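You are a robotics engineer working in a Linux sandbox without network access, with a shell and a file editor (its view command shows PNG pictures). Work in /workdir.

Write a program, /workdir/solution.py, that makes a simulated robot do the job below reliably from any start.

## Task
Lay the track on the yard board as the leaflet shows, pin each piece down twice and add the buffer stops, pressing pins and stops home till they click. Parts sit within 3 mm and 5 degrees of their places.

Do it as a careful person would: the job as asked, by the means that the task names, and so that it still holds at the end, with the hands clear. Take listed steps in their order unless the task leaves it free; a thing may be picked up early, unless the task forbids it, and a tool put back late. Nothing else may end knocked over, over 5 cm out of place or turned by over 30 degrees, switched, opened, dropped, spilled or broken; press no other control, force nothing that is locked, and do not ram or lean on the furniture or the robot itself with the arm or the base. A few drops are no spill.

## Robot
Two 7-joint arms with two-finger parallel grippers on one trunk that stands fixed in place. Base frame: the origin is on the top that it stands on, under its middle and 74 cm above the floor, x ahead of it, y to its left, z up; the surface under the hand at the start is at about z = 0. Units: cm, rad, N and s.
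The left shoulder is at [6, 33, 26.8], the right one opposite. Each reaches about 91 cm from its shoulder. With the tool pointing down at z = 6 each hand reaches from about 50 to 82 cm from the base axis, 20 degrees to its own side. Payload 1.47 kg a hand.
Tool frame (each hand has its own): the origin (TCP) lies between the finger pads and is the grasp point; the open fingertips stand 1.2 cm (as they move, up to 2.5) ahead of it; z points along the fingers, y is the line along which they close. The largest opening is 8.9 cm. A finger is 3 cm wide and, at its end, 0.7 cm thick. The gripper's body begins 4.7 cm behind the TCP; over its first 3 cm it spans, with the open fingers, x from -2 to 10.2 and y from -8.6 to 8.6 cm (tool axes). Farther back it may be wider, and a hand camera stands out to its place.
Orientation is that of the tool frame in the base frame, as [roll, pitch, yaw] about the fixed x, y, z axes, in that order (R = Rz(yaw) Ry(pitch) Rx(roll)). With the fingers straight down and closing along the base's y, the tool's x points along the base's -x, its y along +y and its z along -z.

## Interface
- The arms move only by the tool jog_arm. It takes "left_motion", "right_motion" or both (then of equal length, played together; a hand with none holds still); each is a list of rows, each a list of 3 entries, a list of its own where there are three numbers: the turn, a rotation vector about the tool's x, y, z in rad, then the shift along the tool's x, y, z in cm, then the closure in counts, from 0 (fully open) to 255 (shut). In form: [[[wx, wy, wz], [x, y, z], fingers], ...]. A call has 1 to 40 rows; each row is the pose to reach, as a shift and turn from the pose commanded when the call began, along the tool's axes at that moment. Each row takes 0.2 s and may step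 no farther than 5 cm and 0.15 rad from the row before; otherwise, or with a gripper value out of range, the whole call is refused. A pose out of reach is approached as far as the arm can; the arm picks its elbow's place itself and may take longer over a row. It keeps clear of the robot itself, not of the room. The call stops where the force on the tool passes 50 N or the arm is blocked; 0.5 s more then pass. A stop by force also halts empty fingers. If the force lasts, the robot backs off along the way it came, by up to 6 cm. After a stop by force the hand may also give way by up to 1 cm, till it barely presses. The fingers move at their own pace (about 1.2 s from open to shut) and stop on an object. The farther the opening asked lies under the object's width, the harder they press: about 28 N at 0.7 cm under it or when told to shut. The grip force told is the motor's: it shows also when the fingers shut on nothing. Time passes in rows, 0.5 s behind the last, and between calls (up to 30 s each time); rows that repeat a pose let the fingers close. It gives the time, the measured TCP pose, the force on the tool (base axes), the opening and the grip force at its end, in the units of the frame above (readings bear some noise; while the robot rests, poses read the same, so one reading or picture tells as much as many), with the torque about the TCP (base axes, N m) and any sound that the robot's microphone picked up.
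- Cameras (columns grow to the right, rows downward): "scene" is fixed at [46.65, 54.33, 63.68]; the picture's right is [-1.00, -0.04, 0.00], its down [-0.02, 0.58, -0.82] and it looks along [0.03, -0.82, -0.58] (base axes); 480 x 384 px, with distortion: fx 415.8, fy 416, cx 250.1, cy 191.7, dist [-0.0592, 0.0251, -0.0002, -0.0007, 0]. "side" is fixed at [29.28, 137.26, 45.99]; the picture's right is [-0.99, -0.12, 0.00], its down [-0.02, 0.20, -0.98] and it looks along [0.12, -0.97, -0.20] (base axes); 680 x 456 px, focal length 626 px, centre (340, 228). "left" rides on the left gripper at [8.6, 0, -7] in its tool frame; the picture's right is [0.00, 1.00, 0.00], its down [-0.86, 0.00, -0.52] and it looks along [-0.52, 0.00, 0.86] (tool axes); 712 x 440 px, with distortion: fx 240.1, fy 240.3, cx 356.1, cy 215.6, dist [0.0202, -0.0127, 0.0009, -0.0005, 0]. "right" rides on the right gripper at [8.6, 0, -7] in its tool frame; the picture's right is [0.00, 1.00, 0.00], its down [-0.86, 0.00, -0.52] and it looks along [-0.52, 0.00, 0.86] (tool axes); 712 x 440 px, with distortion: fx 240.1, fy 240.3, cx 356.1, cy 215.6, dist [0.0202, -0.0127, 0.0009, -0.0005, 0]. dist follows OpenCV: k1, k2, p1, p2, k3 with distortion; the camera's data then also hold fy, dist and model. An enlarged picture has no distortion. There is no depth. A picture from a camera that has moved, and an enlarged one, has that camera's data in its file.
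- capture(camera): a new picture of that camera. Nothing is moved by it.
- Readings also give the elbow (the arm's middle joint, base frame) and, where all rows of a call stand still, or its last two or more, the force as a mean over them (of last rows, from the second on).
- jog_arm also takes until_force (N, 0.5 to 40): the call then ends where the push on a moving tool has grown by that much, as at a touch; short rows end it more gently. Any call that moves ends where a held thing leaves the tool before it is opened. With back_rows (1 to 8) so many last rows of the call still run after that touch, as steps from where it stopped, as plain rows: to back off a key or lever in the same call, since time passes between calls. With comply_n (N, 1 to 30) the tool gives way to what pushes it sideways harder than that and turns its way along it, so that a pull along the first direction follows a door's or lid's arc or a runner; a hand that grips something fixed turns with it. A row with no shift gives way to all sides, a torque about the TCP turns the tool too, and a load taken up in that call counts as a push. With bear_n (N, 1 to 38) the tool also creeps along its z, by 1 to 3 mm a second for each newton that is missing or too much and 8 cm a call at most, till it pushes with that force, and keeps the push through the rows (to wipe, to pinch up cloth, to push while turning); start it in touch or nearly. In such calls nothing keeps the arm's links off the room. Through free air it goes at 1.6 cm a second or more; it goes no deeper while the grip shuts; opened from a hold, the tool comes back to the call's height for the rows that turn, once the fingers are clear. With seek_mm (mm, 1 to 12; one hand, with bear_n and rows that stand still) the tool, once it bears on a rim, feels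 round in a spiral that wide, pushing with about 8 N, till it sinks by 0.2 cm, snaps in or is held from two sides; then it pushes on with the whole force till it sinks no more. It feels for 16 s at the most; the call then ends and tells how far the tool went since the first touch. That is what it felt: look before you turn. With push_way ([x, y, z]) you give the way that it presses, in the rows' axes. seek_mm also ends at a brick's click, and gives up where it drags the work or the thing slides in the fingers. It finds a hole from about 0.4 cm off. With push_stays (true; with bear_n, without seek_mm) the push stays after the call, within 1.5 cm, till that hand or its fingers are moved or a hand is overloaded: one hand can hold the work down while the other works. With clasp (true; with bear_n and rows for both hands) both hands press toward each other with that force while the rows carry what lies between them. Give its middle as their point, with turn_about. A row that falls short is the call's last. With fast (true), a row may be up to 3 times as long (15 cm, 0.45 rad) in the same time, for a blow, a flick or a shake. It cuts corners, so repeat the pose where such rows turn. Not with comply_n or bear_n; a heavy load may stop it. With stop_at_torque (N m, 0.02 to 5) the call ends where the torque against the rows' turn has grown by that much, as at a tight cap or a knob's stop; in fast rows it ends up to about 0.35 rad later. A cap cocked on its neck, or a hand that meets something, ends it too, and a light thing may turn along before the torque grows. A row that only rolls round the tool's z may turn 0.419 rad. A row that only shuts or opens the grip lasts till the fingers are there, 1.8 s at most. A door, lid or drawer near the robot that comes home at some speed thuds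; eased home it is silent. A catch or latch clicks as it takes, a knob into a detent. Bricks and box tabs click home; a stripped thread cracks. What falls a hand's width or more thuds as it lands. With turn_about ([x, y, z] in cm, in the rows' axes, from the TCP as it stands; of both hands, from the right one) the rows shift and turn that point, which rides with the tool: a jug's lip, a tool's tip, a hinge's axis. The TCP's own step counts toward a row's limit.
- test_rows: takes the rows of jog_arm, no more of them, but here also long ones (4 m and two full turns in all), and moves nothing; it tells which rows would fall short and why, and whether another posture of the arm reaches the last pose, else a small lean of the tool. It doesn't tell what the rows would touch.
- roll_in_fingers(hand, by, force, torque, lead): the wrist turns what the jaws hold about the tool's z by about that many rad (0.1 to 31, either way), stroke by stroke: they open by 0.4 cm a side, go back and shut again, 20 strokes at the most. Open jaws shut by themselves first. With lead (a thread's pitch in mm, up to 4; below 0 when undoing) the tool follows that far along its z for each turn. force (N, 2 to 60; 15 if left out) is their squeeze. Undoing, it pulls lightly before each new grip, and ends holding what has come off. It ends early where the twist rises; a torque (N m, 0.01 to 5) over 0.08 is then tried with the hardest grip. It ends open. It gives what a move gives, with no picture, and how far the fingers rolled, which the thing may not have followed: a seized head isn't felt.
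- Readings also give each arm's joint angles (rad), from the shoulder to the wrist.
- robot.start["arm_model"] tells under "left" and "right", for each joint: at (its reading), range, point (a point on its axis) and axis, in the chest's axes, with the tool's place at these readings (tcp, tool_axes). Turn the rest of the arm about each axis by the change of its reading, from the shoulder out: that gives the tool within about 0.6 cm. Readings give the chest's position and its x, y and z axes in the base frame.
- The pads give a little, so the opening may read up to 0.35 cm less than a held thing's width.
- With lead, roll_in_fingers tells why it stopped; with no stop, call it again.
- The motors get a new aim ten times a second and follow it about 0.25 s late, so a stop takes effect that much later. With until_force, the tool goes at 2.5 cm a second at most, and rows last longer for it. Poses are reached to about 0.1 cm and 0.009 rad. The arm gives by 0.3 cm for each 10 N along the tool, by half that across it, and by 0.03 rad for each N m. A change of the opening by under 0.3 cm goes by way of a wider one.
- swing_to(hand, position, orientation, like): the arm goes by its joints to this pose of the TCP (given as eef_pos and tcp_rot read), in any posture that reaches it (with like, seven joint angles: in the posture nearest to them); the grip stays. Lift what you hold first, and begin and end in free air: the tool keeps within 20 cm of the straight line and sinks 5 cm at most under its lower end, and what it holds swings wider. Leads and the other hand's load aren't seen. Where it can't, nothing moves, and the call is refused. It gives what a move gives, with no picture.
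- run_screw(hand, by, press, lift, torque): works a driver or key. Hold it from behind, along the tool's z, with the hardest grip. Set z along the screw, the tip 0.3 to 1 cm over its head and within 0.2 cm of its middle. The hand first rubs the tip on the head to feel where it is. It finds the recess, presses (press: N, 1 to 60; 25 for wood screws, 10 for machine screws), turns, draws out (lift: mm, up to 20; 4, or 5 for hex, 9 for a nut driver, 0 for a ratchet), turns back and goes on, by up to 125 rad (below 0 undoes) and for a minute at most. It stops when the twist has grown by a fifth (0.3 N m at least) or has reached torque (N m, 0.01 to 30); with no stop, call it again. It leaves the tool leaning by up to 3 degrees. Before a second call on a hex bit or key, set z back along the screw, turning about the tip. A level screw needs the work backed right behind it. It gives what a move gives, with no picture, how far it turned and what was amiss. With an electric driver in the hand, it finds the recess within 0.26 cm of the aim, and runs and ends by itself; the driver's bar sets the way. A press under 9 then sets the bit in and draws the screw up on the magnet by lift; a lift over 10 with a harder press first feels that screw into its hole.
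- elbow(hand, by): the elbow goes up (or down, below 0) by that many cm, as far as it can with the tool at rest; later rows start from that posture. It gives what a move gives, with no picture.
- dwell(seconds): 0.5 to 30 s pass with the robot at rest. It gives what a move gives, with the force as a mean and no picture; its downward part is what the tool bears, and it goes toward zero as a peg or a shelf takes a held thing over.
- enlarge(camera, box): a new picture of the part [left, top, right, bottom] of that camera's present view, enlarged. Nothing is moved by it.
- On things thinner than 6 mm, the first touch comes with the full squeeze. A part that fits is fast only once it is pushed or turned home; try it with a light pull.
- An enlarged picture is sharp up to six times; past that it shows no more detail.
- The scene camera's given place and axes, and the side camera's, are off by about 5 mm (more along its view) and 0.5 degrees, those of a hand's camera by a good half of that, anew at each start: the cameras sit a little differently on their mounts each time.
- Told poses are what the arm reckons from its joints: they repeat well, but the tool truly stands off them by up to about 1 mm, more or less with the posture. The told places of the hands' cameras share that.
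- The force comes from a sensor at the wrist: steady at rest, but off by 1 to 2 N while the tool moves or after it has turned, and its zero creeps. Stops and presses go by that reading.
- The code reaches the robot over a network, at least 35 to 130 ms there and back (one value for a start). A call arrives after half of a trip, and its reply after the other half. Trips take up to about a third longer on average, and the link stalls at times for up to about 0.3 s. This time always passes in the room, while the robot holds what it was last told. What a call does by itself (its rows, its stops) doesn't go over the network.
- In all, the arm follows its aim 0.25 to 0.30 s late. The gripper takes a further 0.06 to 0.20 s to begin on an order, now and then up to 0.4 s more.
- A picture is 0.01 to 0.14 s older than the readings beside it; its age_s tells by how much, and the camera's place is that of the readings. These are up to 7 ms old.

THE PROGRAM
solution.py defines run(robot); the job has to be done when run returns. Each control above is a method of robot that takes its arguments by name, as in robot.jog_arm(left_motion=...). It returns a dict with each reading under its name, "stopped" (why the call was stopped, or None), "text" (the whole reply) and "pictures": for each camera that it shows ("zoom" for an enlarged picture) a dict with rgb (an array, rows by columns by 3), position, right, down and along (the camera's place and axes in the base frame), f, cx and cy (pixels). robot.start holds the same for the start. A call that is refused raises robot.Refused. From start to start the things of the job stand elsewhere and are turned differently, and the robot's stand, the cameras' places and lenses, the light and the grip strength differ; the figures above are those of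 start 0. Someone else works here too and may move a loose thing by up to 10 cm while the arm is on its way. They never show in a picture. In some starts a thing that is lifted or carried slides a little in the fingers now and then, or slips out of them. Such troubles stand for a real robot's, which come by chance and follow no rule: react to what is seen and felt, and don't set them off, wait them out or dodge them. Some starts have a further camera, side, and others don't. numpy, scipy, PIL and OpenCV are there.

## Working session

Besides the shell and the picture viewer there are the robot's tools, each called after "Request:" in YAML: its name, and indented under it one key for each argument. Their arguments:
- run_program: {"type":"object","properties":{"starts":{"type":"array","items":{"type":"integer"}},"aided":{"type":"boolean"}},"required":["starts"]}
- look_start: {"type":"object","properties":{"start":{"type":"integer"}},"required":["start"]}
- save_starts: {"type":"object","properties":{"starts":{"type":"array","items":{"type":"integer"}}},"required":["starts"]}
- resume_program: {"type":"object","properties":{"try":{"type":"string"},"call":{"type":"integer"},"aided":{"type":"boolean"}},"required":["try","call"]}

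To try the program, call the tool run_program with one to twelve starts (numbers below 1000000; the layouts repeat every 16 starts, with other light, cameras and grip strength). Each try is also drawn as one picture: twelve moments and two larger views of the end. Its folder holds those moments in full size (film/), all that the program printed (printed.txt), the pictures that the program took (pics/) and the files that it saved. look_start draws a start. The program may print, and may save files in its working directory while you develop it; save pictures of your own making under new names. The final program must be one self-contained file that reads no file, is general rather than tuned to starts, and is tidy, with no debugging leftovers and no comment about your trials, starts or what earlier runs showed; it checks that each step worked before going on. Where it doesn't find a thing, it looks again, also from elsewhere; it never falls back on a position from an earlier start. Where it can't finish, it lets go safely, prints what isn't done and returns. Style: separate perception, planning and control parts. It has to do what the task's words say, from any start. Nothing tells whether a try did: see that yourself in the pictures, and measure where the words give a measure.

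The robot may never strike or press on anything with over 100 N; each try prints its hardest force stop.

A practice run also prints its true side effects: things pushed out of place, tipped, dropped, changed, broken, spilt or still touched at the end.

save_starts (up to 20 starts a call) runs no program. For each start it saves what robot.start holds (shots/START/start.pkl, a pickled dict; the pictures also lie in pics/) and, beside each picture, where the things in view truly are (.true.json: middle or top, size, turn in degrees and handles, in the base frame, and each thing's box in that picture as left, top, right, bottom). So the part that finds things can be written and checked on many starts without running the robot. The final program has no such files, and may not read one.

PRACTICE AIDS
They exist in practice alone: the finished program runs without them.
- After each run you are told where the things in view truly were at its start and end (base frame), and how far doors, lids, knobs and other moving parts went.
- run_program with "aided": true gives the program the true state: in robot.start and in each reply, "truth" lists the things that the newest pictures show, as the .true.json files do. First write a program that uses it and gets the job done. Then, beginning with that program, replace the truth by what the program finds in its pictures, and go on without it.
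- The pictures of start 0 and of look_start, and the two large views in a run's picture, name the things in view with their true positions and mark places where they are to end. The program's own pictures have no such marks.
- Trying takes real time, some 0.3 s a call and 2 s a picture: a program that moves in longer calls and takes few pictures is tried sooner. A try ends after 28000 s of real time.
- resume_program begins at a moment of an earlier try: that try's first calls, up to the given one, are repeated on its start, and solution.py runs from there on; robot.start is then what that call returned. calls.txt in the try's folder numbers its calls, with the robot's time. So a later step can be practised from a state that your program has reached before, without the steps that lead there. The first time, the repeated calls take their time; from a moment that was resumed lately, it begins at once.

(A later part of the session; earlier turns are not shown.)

```bash
cd /workdir && wc -l src/*.py && cat src/a_geom.py src/b_parts.py
```

```text
   151 src/a_geom.py
   132 src/b_parts.py
    72 src/c0_view.py
   143 src/c1_calib.py
   247 src/c2_red.py
   100 src/c3_track.py
    96 src/c4_board.py
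   167 src/c5_scene.py
    90 src/d0_kin.py
   181 src/d1_plan.py
   286 src/d2_grasp.py
   236 src/e0_hand.py
   150 src/e1_scout.py
   174 src/e2_handle.py
   214 src/f_job.py
  2439 total
"""Lay the yard's track as the leaflet shows, pin it down and add the buffer stops.

Units are cm, rad and N. Poses are 4 x 4 matrices, in the base frame unless a name says otherwise.
The file has five parts: geometry, perception, planning, control and the job itself.
"""
import collections
import contextlib
import functools
import itertools

import cv2
import numpy as np
from scipy import ndimage
from scipy.optimize import least_squares
from scipy.spatial.transform import Rotation

# ======================================================================================
# Geometry
# ======================================================================================

DEG = np.pi / 180
EX, EY, EZ = np.eye(3)


def unit(v):
    v = np.asarray(v, float)
    return v / np.maximum(np.linalg.norm(v, axis=-1, keepdims=True), 1e-12)


def norm(v):
    return np.linalg.norm(v, axis=-1)


def rot(vector):
    return Rotation.from_rotvec(vector).as_matrix()


def rotvec(matrix):
    return Rotation.from_matrix(matrix).as_rotvec()


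def pose(position=(0, 0, 0), axes=None):
    T = np.eye(4)
    T[:3, 3] = position
    if axes is not None:
        T[:3, :3] = axes
    return T


def turn(vector):
    return pose(axes=rot(vector))


def nudge(six):
    """The pose of a shift (first three numbers) and a rotation vector (last three)."""
    return pose(six[:3], rot(six[3:6]))


def flat_pose(x, y, z, yaw):
    return pose((x, y, z), rot(yaw * EZ))


def inv(T):
    return pose(-T[:3, :3].T @ T[:3, 3], T[:3, :3].T)


def apply(T, points):
    return np.asarray(points, float) @ T[:3, :3].T + T[:3, 3]


def raised(T, height):
    return pose(height * EZ) @ T


def backed(T, distance):
    return T @ pose(-distance * EZ)


def heading(angle):
    return np.array([np.cos(angle), np.sin(angle), 0.0])


def compass(count):
    return np.arange(count) * 2 * np.pi / count


def bearing(v):
    return float(np.arctan2(v[1], v[0]))


def angle_between(a, b):
    return float(np.arccos(np.clip(unit(a) @ unit(b), -1, 1)))


def axes_from(z, x):
    """Axes with the given z, and x as near to the given one as can be."""
    z = unit(z)
    y = unit(np.cross(z, x))
    return np.column_stack([np.cross(y, z), y, z])


def pointing_down(yaw, tilt=0.0):
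    """Tool axes with the camera's side toward yaw and the fingers tilted toward that side."""
    return axes_from(-EZ, heading(yaw)) @ rot(tilt * EY)


def pose_gap(A, B):
    """Distance and angle between two poses."""
    return float(norm(A[:3, 3] - B[:3, 3])), float(norm(rotvec(A[:3, :3].T @ B[:3, :3])))


def corners(low, high):
    return np.where([(i, j, k) for i in (0, 1) for j in (0, 1) for k in (0, 1)], high, low).astype(float)


class Box:
    """A solid block, given by its lowest and highest corner in some frame."""

    def __init__(self, frame, low, high):
        low, high = np.array(low, float), np.array(high, float)
        self.frame = frame @ pose((low + high) / 2)
        self.half = (high - low) / 2

    def corners(self):
        return apply(self.frame, corners(-self.half, self.half))

    def distance(self, points):
        """Distance from the surface, below zero inside."""
        out = np.abs((points - self.frame[:3, 3]) @ self.frame[:3, :3]) - self.half
        return norm(np.maximum(out, 0)) + np.minimum(out.max(axis=-1), 0)


def distance_to(boxes, points):
    nearest = np.full(np.shape(points)[:-1], 1e3)
    for box in boxes:
        nearest = np.minimum(nearest, box.distance(points))
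    return nearest


class Trouble(Exception):
    """A step did not work out; spot is where things may no longer lie as they did."""

    def __init__(self, message, spot=None):
        super().__init__(message)
        self.spot = spot


class Refusal(Trouble):
    """The robot turned a call down, and nothing moved."""


# ======================================================================================
# The shapes of the gripper and of the kit
# ======================================================================================

FULL_OPENING, FINGER_HALF = 8.9, 1.6
CAMERA_PLACE = np.array([8.625, 0, -7])
TOLD_MOUNT = pose(CAMERA_PLACE, axes_from((-0.518, 0, 0.8554), EY))


def fingertip(opening):
    """How far the fingertips stand ahead of the TCP; the fingers swing on 5.5 cm links."""
    return float(np.sqrt(5.5 ** 2 - (opening / 2 - 0.9) ** 2) - 3.0)


# The board's frame lies on the table under its middle, x toward the buffer stops.
BOARD_TOP = 2.1
BOARD_HALF = np.array([28.5, 8.0])
CURVE_RADIUS, CURVE_ANGLE = 43.8, 22.5 * DEG
PIECE_LENGTH = CURVE_RADIUS * np.sin(CURVE_ANGLE)
ROAD_OFFSET = CURVE_RADIUS * (1 - np.cos(CURVE_ANGLE))
TRACK_START = -26.2
TRACK_WIDTH, RAILS_WIDTH, TRACK_HEIGHT, RING_HEIGHT = 3.3, 1.9, 1.1, 0.85
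RING_SHARES = np.array([2.5, 14.5]) / 17
SOCKETS = np.array([[26.2, ROAD_OFFSET, BOARD_TOP], [26.2, -ROAD_OFFSET, BOARD_TOP]])


def road(bend, shares, offset=0.0):
    """Points beside the middle line of a road that starts along x and bends left (1), right (-1) or not."""
    shares = np.asarray(shares, float)
    if not bend:
        return np.stack([PIECE_LENGTH * shares, offset + 0 * shares, 0 * shares], axis=-1)
    angle, radius = CURVE_ANGLE * shares, CURVE_RADIUS - bend * offset
    return np.stack([radius * np.sin(angle), bend * (CURVE_RADIUS - radius * np.cos(angle)), 0 * angle], axis=-1)


# A piece's frame lies on its underside where its roads start; the rings sit on the first road.
ROADS = {"straight": (0,), "curve": (-1,), "point": (0, 1)}


def rings_of(kind):
    return road(ROADS[kind][0], RING_SHARES) + RING_HEIGHT * EZ


LAYOUT = [("point", flat_pose(TRACK_START, -ROAD_OFFSET, BOARD_TOP, 0)),
          ("straight", flat_pose(TRACK_START + PIECE_LENGTH, -ROAD_OFFSET, BOARD_TOP, 0)),
          ("straight", flat_pose(TRACK_START + 2 * PIECE_LENGTH, -ROAD_OFFSET, BOARD_TOP, 0)),
          ("curve", flat_pose(TRACK_START + PIECE_LENGTH, 0, BOARD_TOP, CURVE_ANGLE)),
          ("straight", flat_pose(TRACK_START + 2 * PIECE_LENGTH, ROAD_OFFSET, BOARD_TOP, 0))]
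HOLES = np.vstack([apply(place, rings_of(kind) * (1, 1, 0)) for kind, place in LAYOUT])


# A pin's frame lies in the middle of its head, z toward the needle. Profiles are (z, radius).
HEAD_HALF, HEAD_RADIUS, NEEDLE_END = 0.85, 0.6, 2.35
HEAD_GRIP = 0.48  # how far down the head the fingertips may reach without meeting the rails
HEAD_PROFILES = [[(-0.85, 0.54), (-0.81, 0.595), (-0.62, 0.595), (-0.51, 0.43)], [(-0.7, 0.43), (0.7, 0.43)],
                 [(0.49, 0.43), (0.67, 0.595), (0.82, 0.595), (0.85, 0.54)]]


def turned_solid(profile):
    return np.array([radius * heading(angle) + z * EZ for z, radius in profile for angle in compass(28)])


HEAD_SOLIDS = [turned_solid(profile) for profile in HEAD_PROFILES]
HEAD_FACE = turned_solid([(HEAD_HALF, 0.54)])


def pin_pose(centre, axis):
    return pose(centre, axes_from(axis, EZ if abs(unit(axis)[2]) < 0.9 else EX))


# A buffer stop's frame lies under its peg, x away from the red beam.
PEG_LENGTH, STOP_WIDTH = 0.6, 3.2
BEAM_MIDDLE = np.array([-1.275, 0, 2.6])
BEAM = BEAM_MIDDLE + corners((-0.25, -1.6, -0.25), (0.25, 1.6, 0.25))
STOP_BODY = corners((-1.15, -1.57, PEG_LENGTH), (1.15, 1.57, 2.33))
STOP_BALLAST = np.array([(-0.7, -1.41, 2.35), (0.98, -1.41, 2.35), (0.98, 1.41, 2.35), (-0.7, 1.41, 2.35)])

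# The frame of the tray with the cork block lies on the table under the block's middle.
TRAY_TOP, BATTEN_TOP, CORK_TOP = 0.6, 1.3, 2.4
CORK_HALF = np.array([8.8, 3.3])
CORK_HOLES = np.array([(x, y, CORK_TOP) for x in np.arange(-2, 3) * 3.7 for y in (-1.8, 1.8)])
TRAY_BLOCKS = ([((-29.0, -10.2, 0), (10.0, 3.8, TRAY_TOP)), ((*-CORK_HALF, 0), (*CORK_HALF, CORK_TOP))]
               + [((x - 0.3, -8.9, 0), (x + 0.3, -5.8, 1.2)) for x in (-4.8, -3.1, 3.2, 4.9)]
               + [((x - 0.4, -8.2, 0), (x + 0.4, 1.8, BATTEN_TOP)) for x in (-25.3, -14.25)])
# What lies under a straight or a curve as it comes: its share of a tray, and two battens.
BED_BLOCKS = ([((-9.7, -3.5, 0), (9.7, 3.5, TRAY_TOP))]
              + [((x - 0.4, -3.5, 0), (x + 0.4, 3.5, BATTEN_TOP)) for x in (-5.5, 5.5)])


def road_blocks(bend):
    middles = road(bend, np.arange(1, 8, 2) / 8)
    half = np.array([PIECE_LENGTH / 8 + 0.1 * abs(bend), TRACK_WIDTH / 2, 0])
    return [Box(flat_pose(*middle, bend * CURVE_ANGLE * (2 * k + 1) / 8), -half, half + TRACK_HEIGHT * EZ)
            for k, middle in enumerate(middles)]


BLOCKS = {kind: [box for bend in bends for box in road_blocks(bend)] for kind, bends in ROADS.items()}
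BLOCKS["pin"] = [Box(pose(), (-HEAD_RADIUS, -HEAD_RADIUS, -HEAD_HALF), (HEAD_RADIUS, HEAD_RADIUS, HEAD_HALF)),
                 Box(pose(), (-0.1, -0.1, HEAD_HALF), (0.1, 0.1, NEEDLE_END))]
BLOCKS["stop"] = [Box(pose(), (-1.5, -1.6, PEG_LENGTH), (1.2, 1.6, 2.85)), Box(pose(), (-0.5, -0.7, 0), (0.5, 0.7, 0.6))]
MIDDLES = {"pin": np.zeros(3), "stop": 2 * EZ, **{kind: rings_of(kind).mean(axis=0) for kind in ROADS}}


class Part:
    """A track piece, a pin or a stop, with its pose."""

    def __init__(self, kind, frame):
        self.kind, self.frame = kind, frame
        self.middle = apply(frame, MIDDLES[kind])

    def moved(self, change):
        return Part(self.kind, change @ self.frame)

    def boxes(self):
        return [Box(self.frame @ box.frame, -box.half, box.half) for box in BLOCKS[self.kind]]

    def corners(self):
        return np.vstack([box.corners() for box in self.boxes()])


# The leaflet's steps in their order, each as the part in its place on the board.
PIECES = [Part(kind, place) for kind, place in LAYOUT]
PINS = [Part("pin", pin_pose(hole + (RING_HEIGHT + HEAD_HALF) * EZ, -EZ)) for hole in HOLES]
STOPS = [Part("stop", pose(socket - PEG_LENGTH * EZ)) for socket in SOCKETS]
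STEPS = PIECES[:1] + PINS[:2] + PIECES[1:] + PINS[2:] + STOPS


def pins_of(piece):
    first = 2 * PIECES.index(piece)
    return PINS[first:first + 2]
```

```bash
cd /workdir && cat src/c5_scene.py src/d1_plan.py
```

```text
def shows(view, part, least=0.5, screens=()):
    """Whether the view shows the part in that pose, as far as the fingers and the screens (boxes) let it."""
    if part.kind in ROADS:
        rings = apply(part.frame, rings_of(part.kind))
        return all(find_ring(view, ring, 0.45) is not None for ring in rings[in_sight(view, rings, 12)])
    if part.kind == "pin":
        points = apply(part.frame, turned_solid([(z, 0.38) for z in np.linspace(-0.75, 0.75, 7)]))
    else:
        points = apply(part.frame, BEAM_MIDDLE + grid_points((0.2, 1.5), 0.1) + 0.2 * EZ)
    lines = points[:, None] + np.linspace(0.6, 4, 18)[:, None] * unit(view.eye - part.middle)
    points = points[in_sight(view, points, 2) & (distance_to(screens, lines).min(axis=1) > 0.1)]
    return len(points) < 12 or sample(np.float32(red_mask(view)), view.project(points)).mean() >= least


def pin_slide(view, pin):
    """How far the lower rim of a pin between the fingers shows from where it should, in cm."""
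    toward_eye = unit(np.cross(np.cross(pin[:3, 2], view.eye - pin[:3, 3]), pin[:3, 2]))
    rim = apply(pin, 0.82 * EZ) + HEAD_RADIUS * toward_eye
    sideways = np.cross(pin[:3, 2], toward_eye)
    steps = np.arange(-60, 121) * 0.01
    line = rim + np.outer(steps, np.cross(unit(view.eye - rim), sideways))
    pixels = view.project(line + np.linspace(-0.2, 0.2, 9)[:, None, None] * sideways)
    red = sample(np.float32(red_mask(view)), pixels).mean(axis=0) > 0.4
    return steps[np.cumsum(red - 0.4).argmax()]


def find_held_pin(views, guess):
    """The pose of a pin that the other hand holds out, near the guess."""
    outlines = [max(red_patches(view, guess.middle), key=lambda outline: red_match(outline, guess), default=None)
                for view in views]
    if None not in outlines:
        pin = Part("pin", fit_pin(outlines, guess.frame)[0])
        near = norm(pin.middle - guess.middle) < 1.2 and angle_between(pin.frame[:3, 2], guess.frame[:3, 2]) < 15 * DEG
        if near and min(red_match(outline, pin) for outline in outlines) > 0.6:
            return pin
    raise Trouble("the pin does not sit well in the fingers")


def find_held_piece(views, guess):
    """The pose of a piece held level, from a view of each ring: the near one places it, the far one turns it."""
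    rings = apply(guess.frame, rings_of(guess.kind))
    seen = [find_ring(view, ring, 1.1) for view, ring in zip(views, rings)]
    if any(place is None for place in seen):
        raise Trouble(f"the {guess.kind} has slid in the fingers")
    near, far = np.argsort(norm(rings - views[0].eye))
    seen[far] = seen[near] + unit(seen[far] - seen[near]) * norm(rings[1] - rings[0])
    return guess.moved(flat_fit(rings, seen, 0))


def ring_error(piece, goal):
    """How far the piece's rings are from their places; heights are seen less well and count half."""
    rings, places = (apply(part.frame, rings_of(goal.kind)) for part in (piece, goal))
    orders = (1, -1) if goal.kind == "straight" else (1,)
    return min(norm((rings[::order] - places) * (1, 1, 0.5)).max() for order in orders)


def find_in_both(views, finder, guess):
    """A mark near the guess, where the rays to it from both views meet, or None."""
    seen = [finder(view, guess, 0.5) for view in views]
    if any(place is None for place in seen) or norm(seen[0] - seen[1]) > 0.25:
        return None
    return triangulate(views, [view.project(place) for view, place in zip(views, seen)])[0]


def settled(part):
    """The part set level on the nearest of the kit's surfaces, if it was seen nearly so."""
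    def nearest(height, levels, within):
        level = min(levels, key=lambda level: abs(level - height))
        return level if abs(level - height) < within else height

    frame, levels = part.frame.copy(), (0, TRAY_TOP, BOARD_TOP, CORK_TOP)
    if part.kind == "pin":
        if abs(frame[2, 2]) < 0.1:
            frame = pin_pose(frame[:3, 3], frame[:3, 2] * (1, 1, 0))
            frame[2, 3] = nearest(frame[2, 3] - HEAD_RADIUS, levels, 0.25) + HEAD_RADIUS
        elif abs(frame[2, 2]) > np.cos(4 * DEG):
            frame = pin_pose(frame[:3, 3], frame[2, 2] * EZ)
    elif frame[2, 2] > np.cos(1.5 * DEG):
        height = nearest(part.middle[2] - MIDDLES[part.kind][2], (0, TRAY_TOP, BATTEN_TOP, BOARD_TOP), 0.3)
        frame = flat_pose(*frame[:2, 3], height, bearing(frame[:3, 0]))
    return Part(part.kind, frame)


class Scene:
    """What is known of the things on the table."""

    def __init__(self):
        self.board, self.bench, self.tray = None, None, None
        self.loose, self.doubts, self.beds = [], [], []
        self.done, self.measured = [], {}

    def open_steps(self):
        return [step for step in STEPS if step not in self.done]

    def small_parts(self):
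        """The loose pins and stops, but for pins that stick in the cork."""
        return [part for part in self.loose if part.kind not in ROADS and not self.in_cork(part)]

    def note_beds(self):
        """Take the place of the tray of straights and curves from the pieces that lie on it."""
        self.beds = [flat_pose(*part.middle[:2], 0, bearing(apply(part.frame, rings_of(part.kind)[1]) - part.middle))
                     for part in self.loose if part.kind in ("straight", "curve") and abs(part.frame[2, 3] - BATTEN_TOP) < 0.4]

    def goal(self, step):
        """The part of that step in its place: as measured from close by, or else by the board's pose."""
        return step.moved(self.measured.get(step, self.board))

    def fixtures(self):
        boxes = [Box(self.board, (*-BOARD_HALF, 0), (*BOARD_HALF, BOARD_TOP))]
        boxes += [Box(bed, low, high) for bed in self.beds for low, high in BED_BLOCKS]
        return boxes + [Box(self.tray, low, high) for low, high in TRAY_BLOCKS if self.tray is not None]

    def boxes(self, without=None):
        parts = [part for part in self.loose if part is not without] + [self.goal(step) for step in self.done]
        return self.fixtures() + [box for part in parts for box in part.boxes()]

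    def is_pinned(self, piece):
        return any(pin in self.done for pin in pins_of(piece))

    def forget(self, part):
        self.loose = [other for other in self.loose if other is not part]

    def in_cork(self, pin):
        return self.tray is not None and norm(apply(self.tray, CORK_HOLES + EZ) - pin.middle).min() < 0.9

    def needle_sorted(self, part):
        """An upright pin points down only over a hole, and no needle reaches under the table."""
        if part.kind != "pin":
            return part
        if abs(part.frame[2, 2]) > 0.9:
            over_hole = self.in_cork(part) or norm((apply(self.board, HOLES) - part.middle)[:, :2]).min() < 0.7
            wrong = over_hole == (part.frame[2, 2] > 0)
        else:
            wrong = apply(part.frame, NEEDLE_END * EZ)[2] < -0.4
        return Part("pin", pin_pose(part.middle, -part.frame[:3, 2])) if wrong else part

    def update(self, views, centre, radius):
        """Take in what two views show round that centre, and return the loose parts seen there."""
        def covered(part):
            size = {"pin": 1.1, "stop": 2.0}.get(part.kind, 0.8)
            middles = apply(part.frame, rings_of(part.kind)) if part.kind in ROADS else [part.middle]
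            points = np.array([middle + size * heading(angle) for middle in middles for angle in compass(6)])
            return (norm(part.middle - centre) < 1.25 * radius and (part.kind not in ROADS or radius > 8)
                    and all(in_sight(view, points, 2).all() for view in views))

        def among(part, others):
            return any(other.kind == part.kind and norm(other.middle - part.middle) < 1 for other in others)

        seen, doubts = find_red_parts(views, centre)
        if radius > 8:
            seen += find_pieces(views, centre, radius + 8)
        if radius > 12:
            tray = find_cork(views, centre, radius, self.bench)
            self.tray = self.tray if tray is None else tray
        for step in list(self.done):
            goal = self.goal(step)
            if covered(goal) and not (step in PIECES and self.is_pinned(step)) and not any(shows(view, goal) for view in views):
                self.done.remove(step)
        fitted = [self.goal(step) for step in self.done]
        seen = [settled(self.needle_sorted(part)) for part in seen if covered(part) and not among(part, fitted)]
        self.loose = [part for part in self.loose if not covered(part) and not among(part, seen)] + seen
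        self.doubts = [point for point in self.doubts if norm(point - centre) > 0.8 * radius]
        self.doubts += [point for point in doubts if covered(Part("pin", pose(point)))
                        and all(norm(point - part.middle) > 1.6 for part in fitted)]
        return seen


def hand_spheres(opening):
    """Coarse spheres (x, y, z, radius) round a hand and its camera, in the tool frame."""
    half = opening / 2
    spheres = [(8.8, 0, -7.3, 2.4), (6.8, 0, -11, 1.2), (4.5, 0, -15, 1.2), (-5.4, 0, -10.5, 2.6),
               (-5.4, 0, -13, 2.6), (0, 0, -17, 4.6), (0, 0, -21, 4.6)]
    for side in (-1, 1):
        spheres += [(0, side * (half + 0.4), 0.5, 2.0), (0, side * (half + 1), -2.0, 2.0),
                    (0, side * (3.5 + 0.7 * half), -5.5, 2.2), (0, side * 2.4, -8, 3.8), (0, side * 2.2, -12.5, 4.2)]
    return np.array(spheres)


def arm_spheres(model, postures, opening):
    """Centres and radii of spheres round the upper arm, forearm, wrist and hand."""
    tools, points, axes = model.forward(postures)
    shoulder, upper, elbow, wrist = (points[:, j] for j in (1, 2, 3, 4))
    along = axes[:, 4] * np.sign(np.sum(axes[:, 4] * (wrist - elbow), axis=1, keepdims=True))
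    forward = tools[:, :3, 2]
    hub = points[:, 6] + forward * np.sum((wrist - points[:, 6]) * forward, axis=1, keepdims=True)
    links = [(0.55 * shoulder + 0.45 * upper, 6.5), (0.25 * shoulder + 0.75 * upper, 6.5), (upper, 5.5),
             (elbow, 9.0), (wrist - 26 * along, 6.0), (wrist - 19 * along, 5.0), (wrist - 13 * along, 5.0),
             (wrist - 7 * along, 6.0), (wrist, 7.5), (hub, 5.0)]
    hand = hand_spheres(opening)
    centres = hand[:, :3] @ tools[:, :3, :3].transpose(0, 2, 1) + tools[:, None, :3, 3]
    return (np.concatenate([np.stack([centre for centre, _ in links], axis=1), centres], axis=1),
            np.concatenate([[radius for _, radius in links], hand[:, 3]]))


LINK_SPHERES = 10
CARRY_HEIGHT = 6.2
ROBOT_STAND = [Box(pose(), (-5, -5, 0), (5, 5, 9)), Box(pose(), (-11, -3.5, 8.5), (8.2, 3.5, 12)),
               Box(pose((0, 0, 11), rot(-20 * DEG * EY)), (-2.5, -2.5, 0), (2.5, 2.5, 80))]


def room_behind(bench):
    """The leaflet and the wall; bench is the board's frame with y pointing toward the leaflet."""
    leaflet = bench @ pose((0, 10.5, 0), rot(-30 * DEG * EX))
    return [Box(leaflet, (-42, 0, 0), (42, 1, 31)), Box(bench, (-200, 50.5, 0), (200, 90, 200))]


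class Planner:
    """Chooses postures for one arm, and ways between them that keep clear of the room and the other arm."""

    def __init__(self, model):
        self.model = model
        self.room = list(ROBOT_STAND)
        self.columns = [model.shoulder, model.shoulder * (1, -1, 1)]

    def clearance(self, postures, opening, other=None):
        """The least gap to the room, the robot itself and the other arm's spheres, for each posture."""
        centres, radii = arm_spheres(self.model, postures, opening)
        gaps = distance_to(self.room, centres) - radii
        gaps[:, :LINK_SPHERES] = np.minimum(gaps, centres[..., 2] - radii - 6)[:, :LINK_SPHERES] - 1
        for column, first in zip(self.columns, (9, 0)):
            offset = centres - column
            offset[..., 2] = np.maximum(offset[..., 2], 0)
            girth = np.interp(centres[..., 2], (12, 20), (6.5, 9.5))
            gaps[:, first:] = np.minimum(gaps, norm(offset) - girth - radii)[:, first:]
        least = gaps.min(axis=1)
        own = norm(centres[:, :7, None] - centres[:, None, LINK_SPHERES:]) - radii[:7, None] - radii[LINK_SPHERES:]
        least = np.minimum(least, own.min(axis=(1, 2)) + 1)
        if other is not None:
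            apart = norm(centres[:, :, None] - other[0]) - radii[:, None] - other[1]
            least = np.minimum(least, apart.min(axis=(1, 2)))
        return least

    def options(self, chains, current, opening):
        """Ways to run through chains of tool poses: (strain, chain's number, first posture), the best first."""
        if not chains:
            return []
        seeds = [np.vstack([self.model.seeds(chain[0]), current]) for chain in chains]
        number = np.repeat(np.arange(len(chains)), len(seeds[0]))
        chains = np.array(chains)
        flanges = chains[..., :3, 3] - 24 * chains[..., :3, 2]
        near = (norm(flanges - self.model.shoulder).max(axis=1) < 80)[number]
        q, first, number, cost = np.vstack(seeds)[near], None, number[near], np.zeros(near.sum())
        for step in range(chains.shape[1]):
            if not len(q):
                return []
            q, good = self.model.solve(chains[number, step], q)
            first = q if first is None else first
            margin, gap, dexterity = self.model.margin(q), self.clearance(q, opening), self.model.dexterity(q)
            good &= (margin > 0.03) & (np.abs(q[:, 6]) < self.model.high[6] - 0.12)
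            good &= (np.abs(q - first).max(axis=1) < 2.2) & (gap > 0.3) & (dexterity > 0.07)
            strain = (8 * np.maximum(0, 0.4 - margin) + 0.5 * np.maximum(0, 3 - gap)
                      + 30 * np.maximum(0, 0.2 - dexterity) + 0.8 * np.abs(q[:, 2]) + 0.3 * np.abs(q[:, 4]))
            q, first, number, cost = q[good], first[good], number[good], np.maximum(cost, strain)[good]
        cost = cost + 0.2 * np.abs(first - current).max(axis=1)
        return [(cost[k], number[k], first[k]) for k in np.argsort(cost)]

    def route(self, start, goal, opening, other, load=None):
        """Postures to swing through, or None. The hand and its load (points in the tool frame) pass over the kit."""
        outline = hand_spheres(opening)
        if load is not None:
            outline = np.vstack([outline, np.column_stack([load, np.zeros(len(load))])])

        def gaps(postures):
            rows = self.model.forward(postures)[0][:, 2]
            lowest = (rows[:, :3] @ outline[:, :3].T + rows[:, 3:] - outline[:, 3]).min(axis=1)
            return np.minimum(self.clearance(postures, opening, other), lowest - (CARRY_HEIGHT - 1.7))

        def is_clear(stops):
            legs = [np.linspace(a, b, 3 + int(np.abs(a - b).max() / 0.07)) for a, b in zip(stops, stops[1:])]
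            path = np.vstack(legs)
            places = self.model.forward(path)[0][:, :3, 3]
            wanted = np.min([gap - 0.3 + 0.1 * norm(places - end) for gap, end in zip(gaps(ends), places[[0, -1]])], 0)
            return all(map(self.can_swing, legs)) and np.all(gaps(path) >= np.minimum(wanted, 1.0))

        ends = np.array([start, goal])
        for vias in self.detours(start, goal, straight=load is not None):
            if is_clear([start, *vias, goal]):
                return [*vias, goal]
        return None

    def detours(self, start, goal, straight):
        """Lists of postures to pass on the way, from the plainest to the most roundabout."""
        def between(shares):
            seeds = start + np.outer(shares, goal - start)
            return seeds, self.model.forward(seeds)[0]

        first, last = between([0, 1])[1]
        if straight and pose_gap(first, last)[0] > 15:
            shares = np.linspace(0, 1, 2 + int(pose_gap(first, last)[0] / 15))[1:-1]
            seeds, targets = between(shares)
            for lift in (0, 2):
                targets[:, :3, 3] = first[:3, 3] + np.outer(shares, last[:3, 3] - first[:3, 3]) + lift * EZ
                vias, good = self.model.solve(targets, seeds)
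                if good.all():
                    yield vias
        yield []
        roomy = self.model.shoulder * (1, 0.7, 0) + (38, 0, 0)
        for lift, draw in ((0, 0), (3, 0), (6, 0), (3, 0.4), (10, 0), (8, 0.4), (18, 0), (16, 0.5), (10, 1), (22, 1)):
            for shares in ([0.5], [0.0], [1.0], [0.25, 0.75], [0.0, 1.0], [0.0, 0.5, 1.0]):
                seeds, targets = between(shares)
                targets[:, :2, 3] += draw * (roomy - targets[:, :3, 3])[:, :2]
                targets[:, 2, 3] += lift
                vias, good = self.model.solve(targets, seeds)
                if good.all():
                    yield vias

    def can_swing(self, leg):
        """Whether the tool keeps near enough to the straight line for a swing to be accepted."""
        places = self.model.forward(leg)[0][:, :3, 3]
        line = np.linspace(places[0], places[-1], len(places))
        return norm(places - line).max() < 16 and places[:, 2].min() > line[:, 2].min() - 3.5


# What a pair of views is to show: that radius round a point. The two eyes stand apart along the bearing
# "across" if one is given, and look from straight above or slantwise from a side (a level unit vector).
Sight = collections.namedtuple("Sight", "point radius across side", defaults=(None, np.zeros(3)))


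def stereo_poses(point, distance, mount, yaw, lean):
    """Two tool poses side by side, from which the camera has the point above its fingers in the picture."""
    rig, axes, poses = rot(lean) @ rot(yaw * EZ), pointing_down(0, 14 * DEG), []
    for way in unit([(0, -0.27, 1), (0, 0.27, 1)]) @ rig.T:
        tool = pose(point + distance * way - rig @ axes @ mount[:3, 3], rig @ axes)
        poses.append(pose(way / way[2] * max(0, CARRY_HEIGHT - 1.2 - lowest_point(tool, 3))) @ tool)
    return poses


def sight_gap(point, eye, boxes):
    """How near the line of sight passes to any of the boxes."""
    lengths = np.geomspace(1.2, norm(eye - point), 24)
    return distance_to(boxes, point + np.outer(lengths, unit(eye - point))).min()


def stereo_choices(sight, mount, room, nearby, lean):
    """Pairs of poses that give the sight, leaning off it by that angle, past the room and nearby things; and their costs."""
    distance, pairs, costs = np.interp(sight.radius, (5, 10, 19, 20), (20, 24, 36, 42)), [], []
    for way in compass(8 if lean else 1):
        slant = lean * heading(way) + 25 * DEG * np.cross(EZ, sight.side)
        for yaw in compass(8 if lean else 16):
            pair = stereo_poses(sight.point, distance, mount, (sight.across or 0) + np.pi / 2 + yaw, slant)
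            eyes = [apply(tool, mount[:3, 3]) for tool in pair]
            if min(sight_gap(sight.point, eye, room) for eye in eyes) > 2:
                hidden = max(0, 1.3 - min(sight_gap(sight.point, eye, nearby) for eye in eyes))
                pairs.append(pair)
                costs.append(8 * hidden + 5 * lean + (0 if sight.across is None else 5 * abs(np.sin(yaw))))
    return pairs, costs
```

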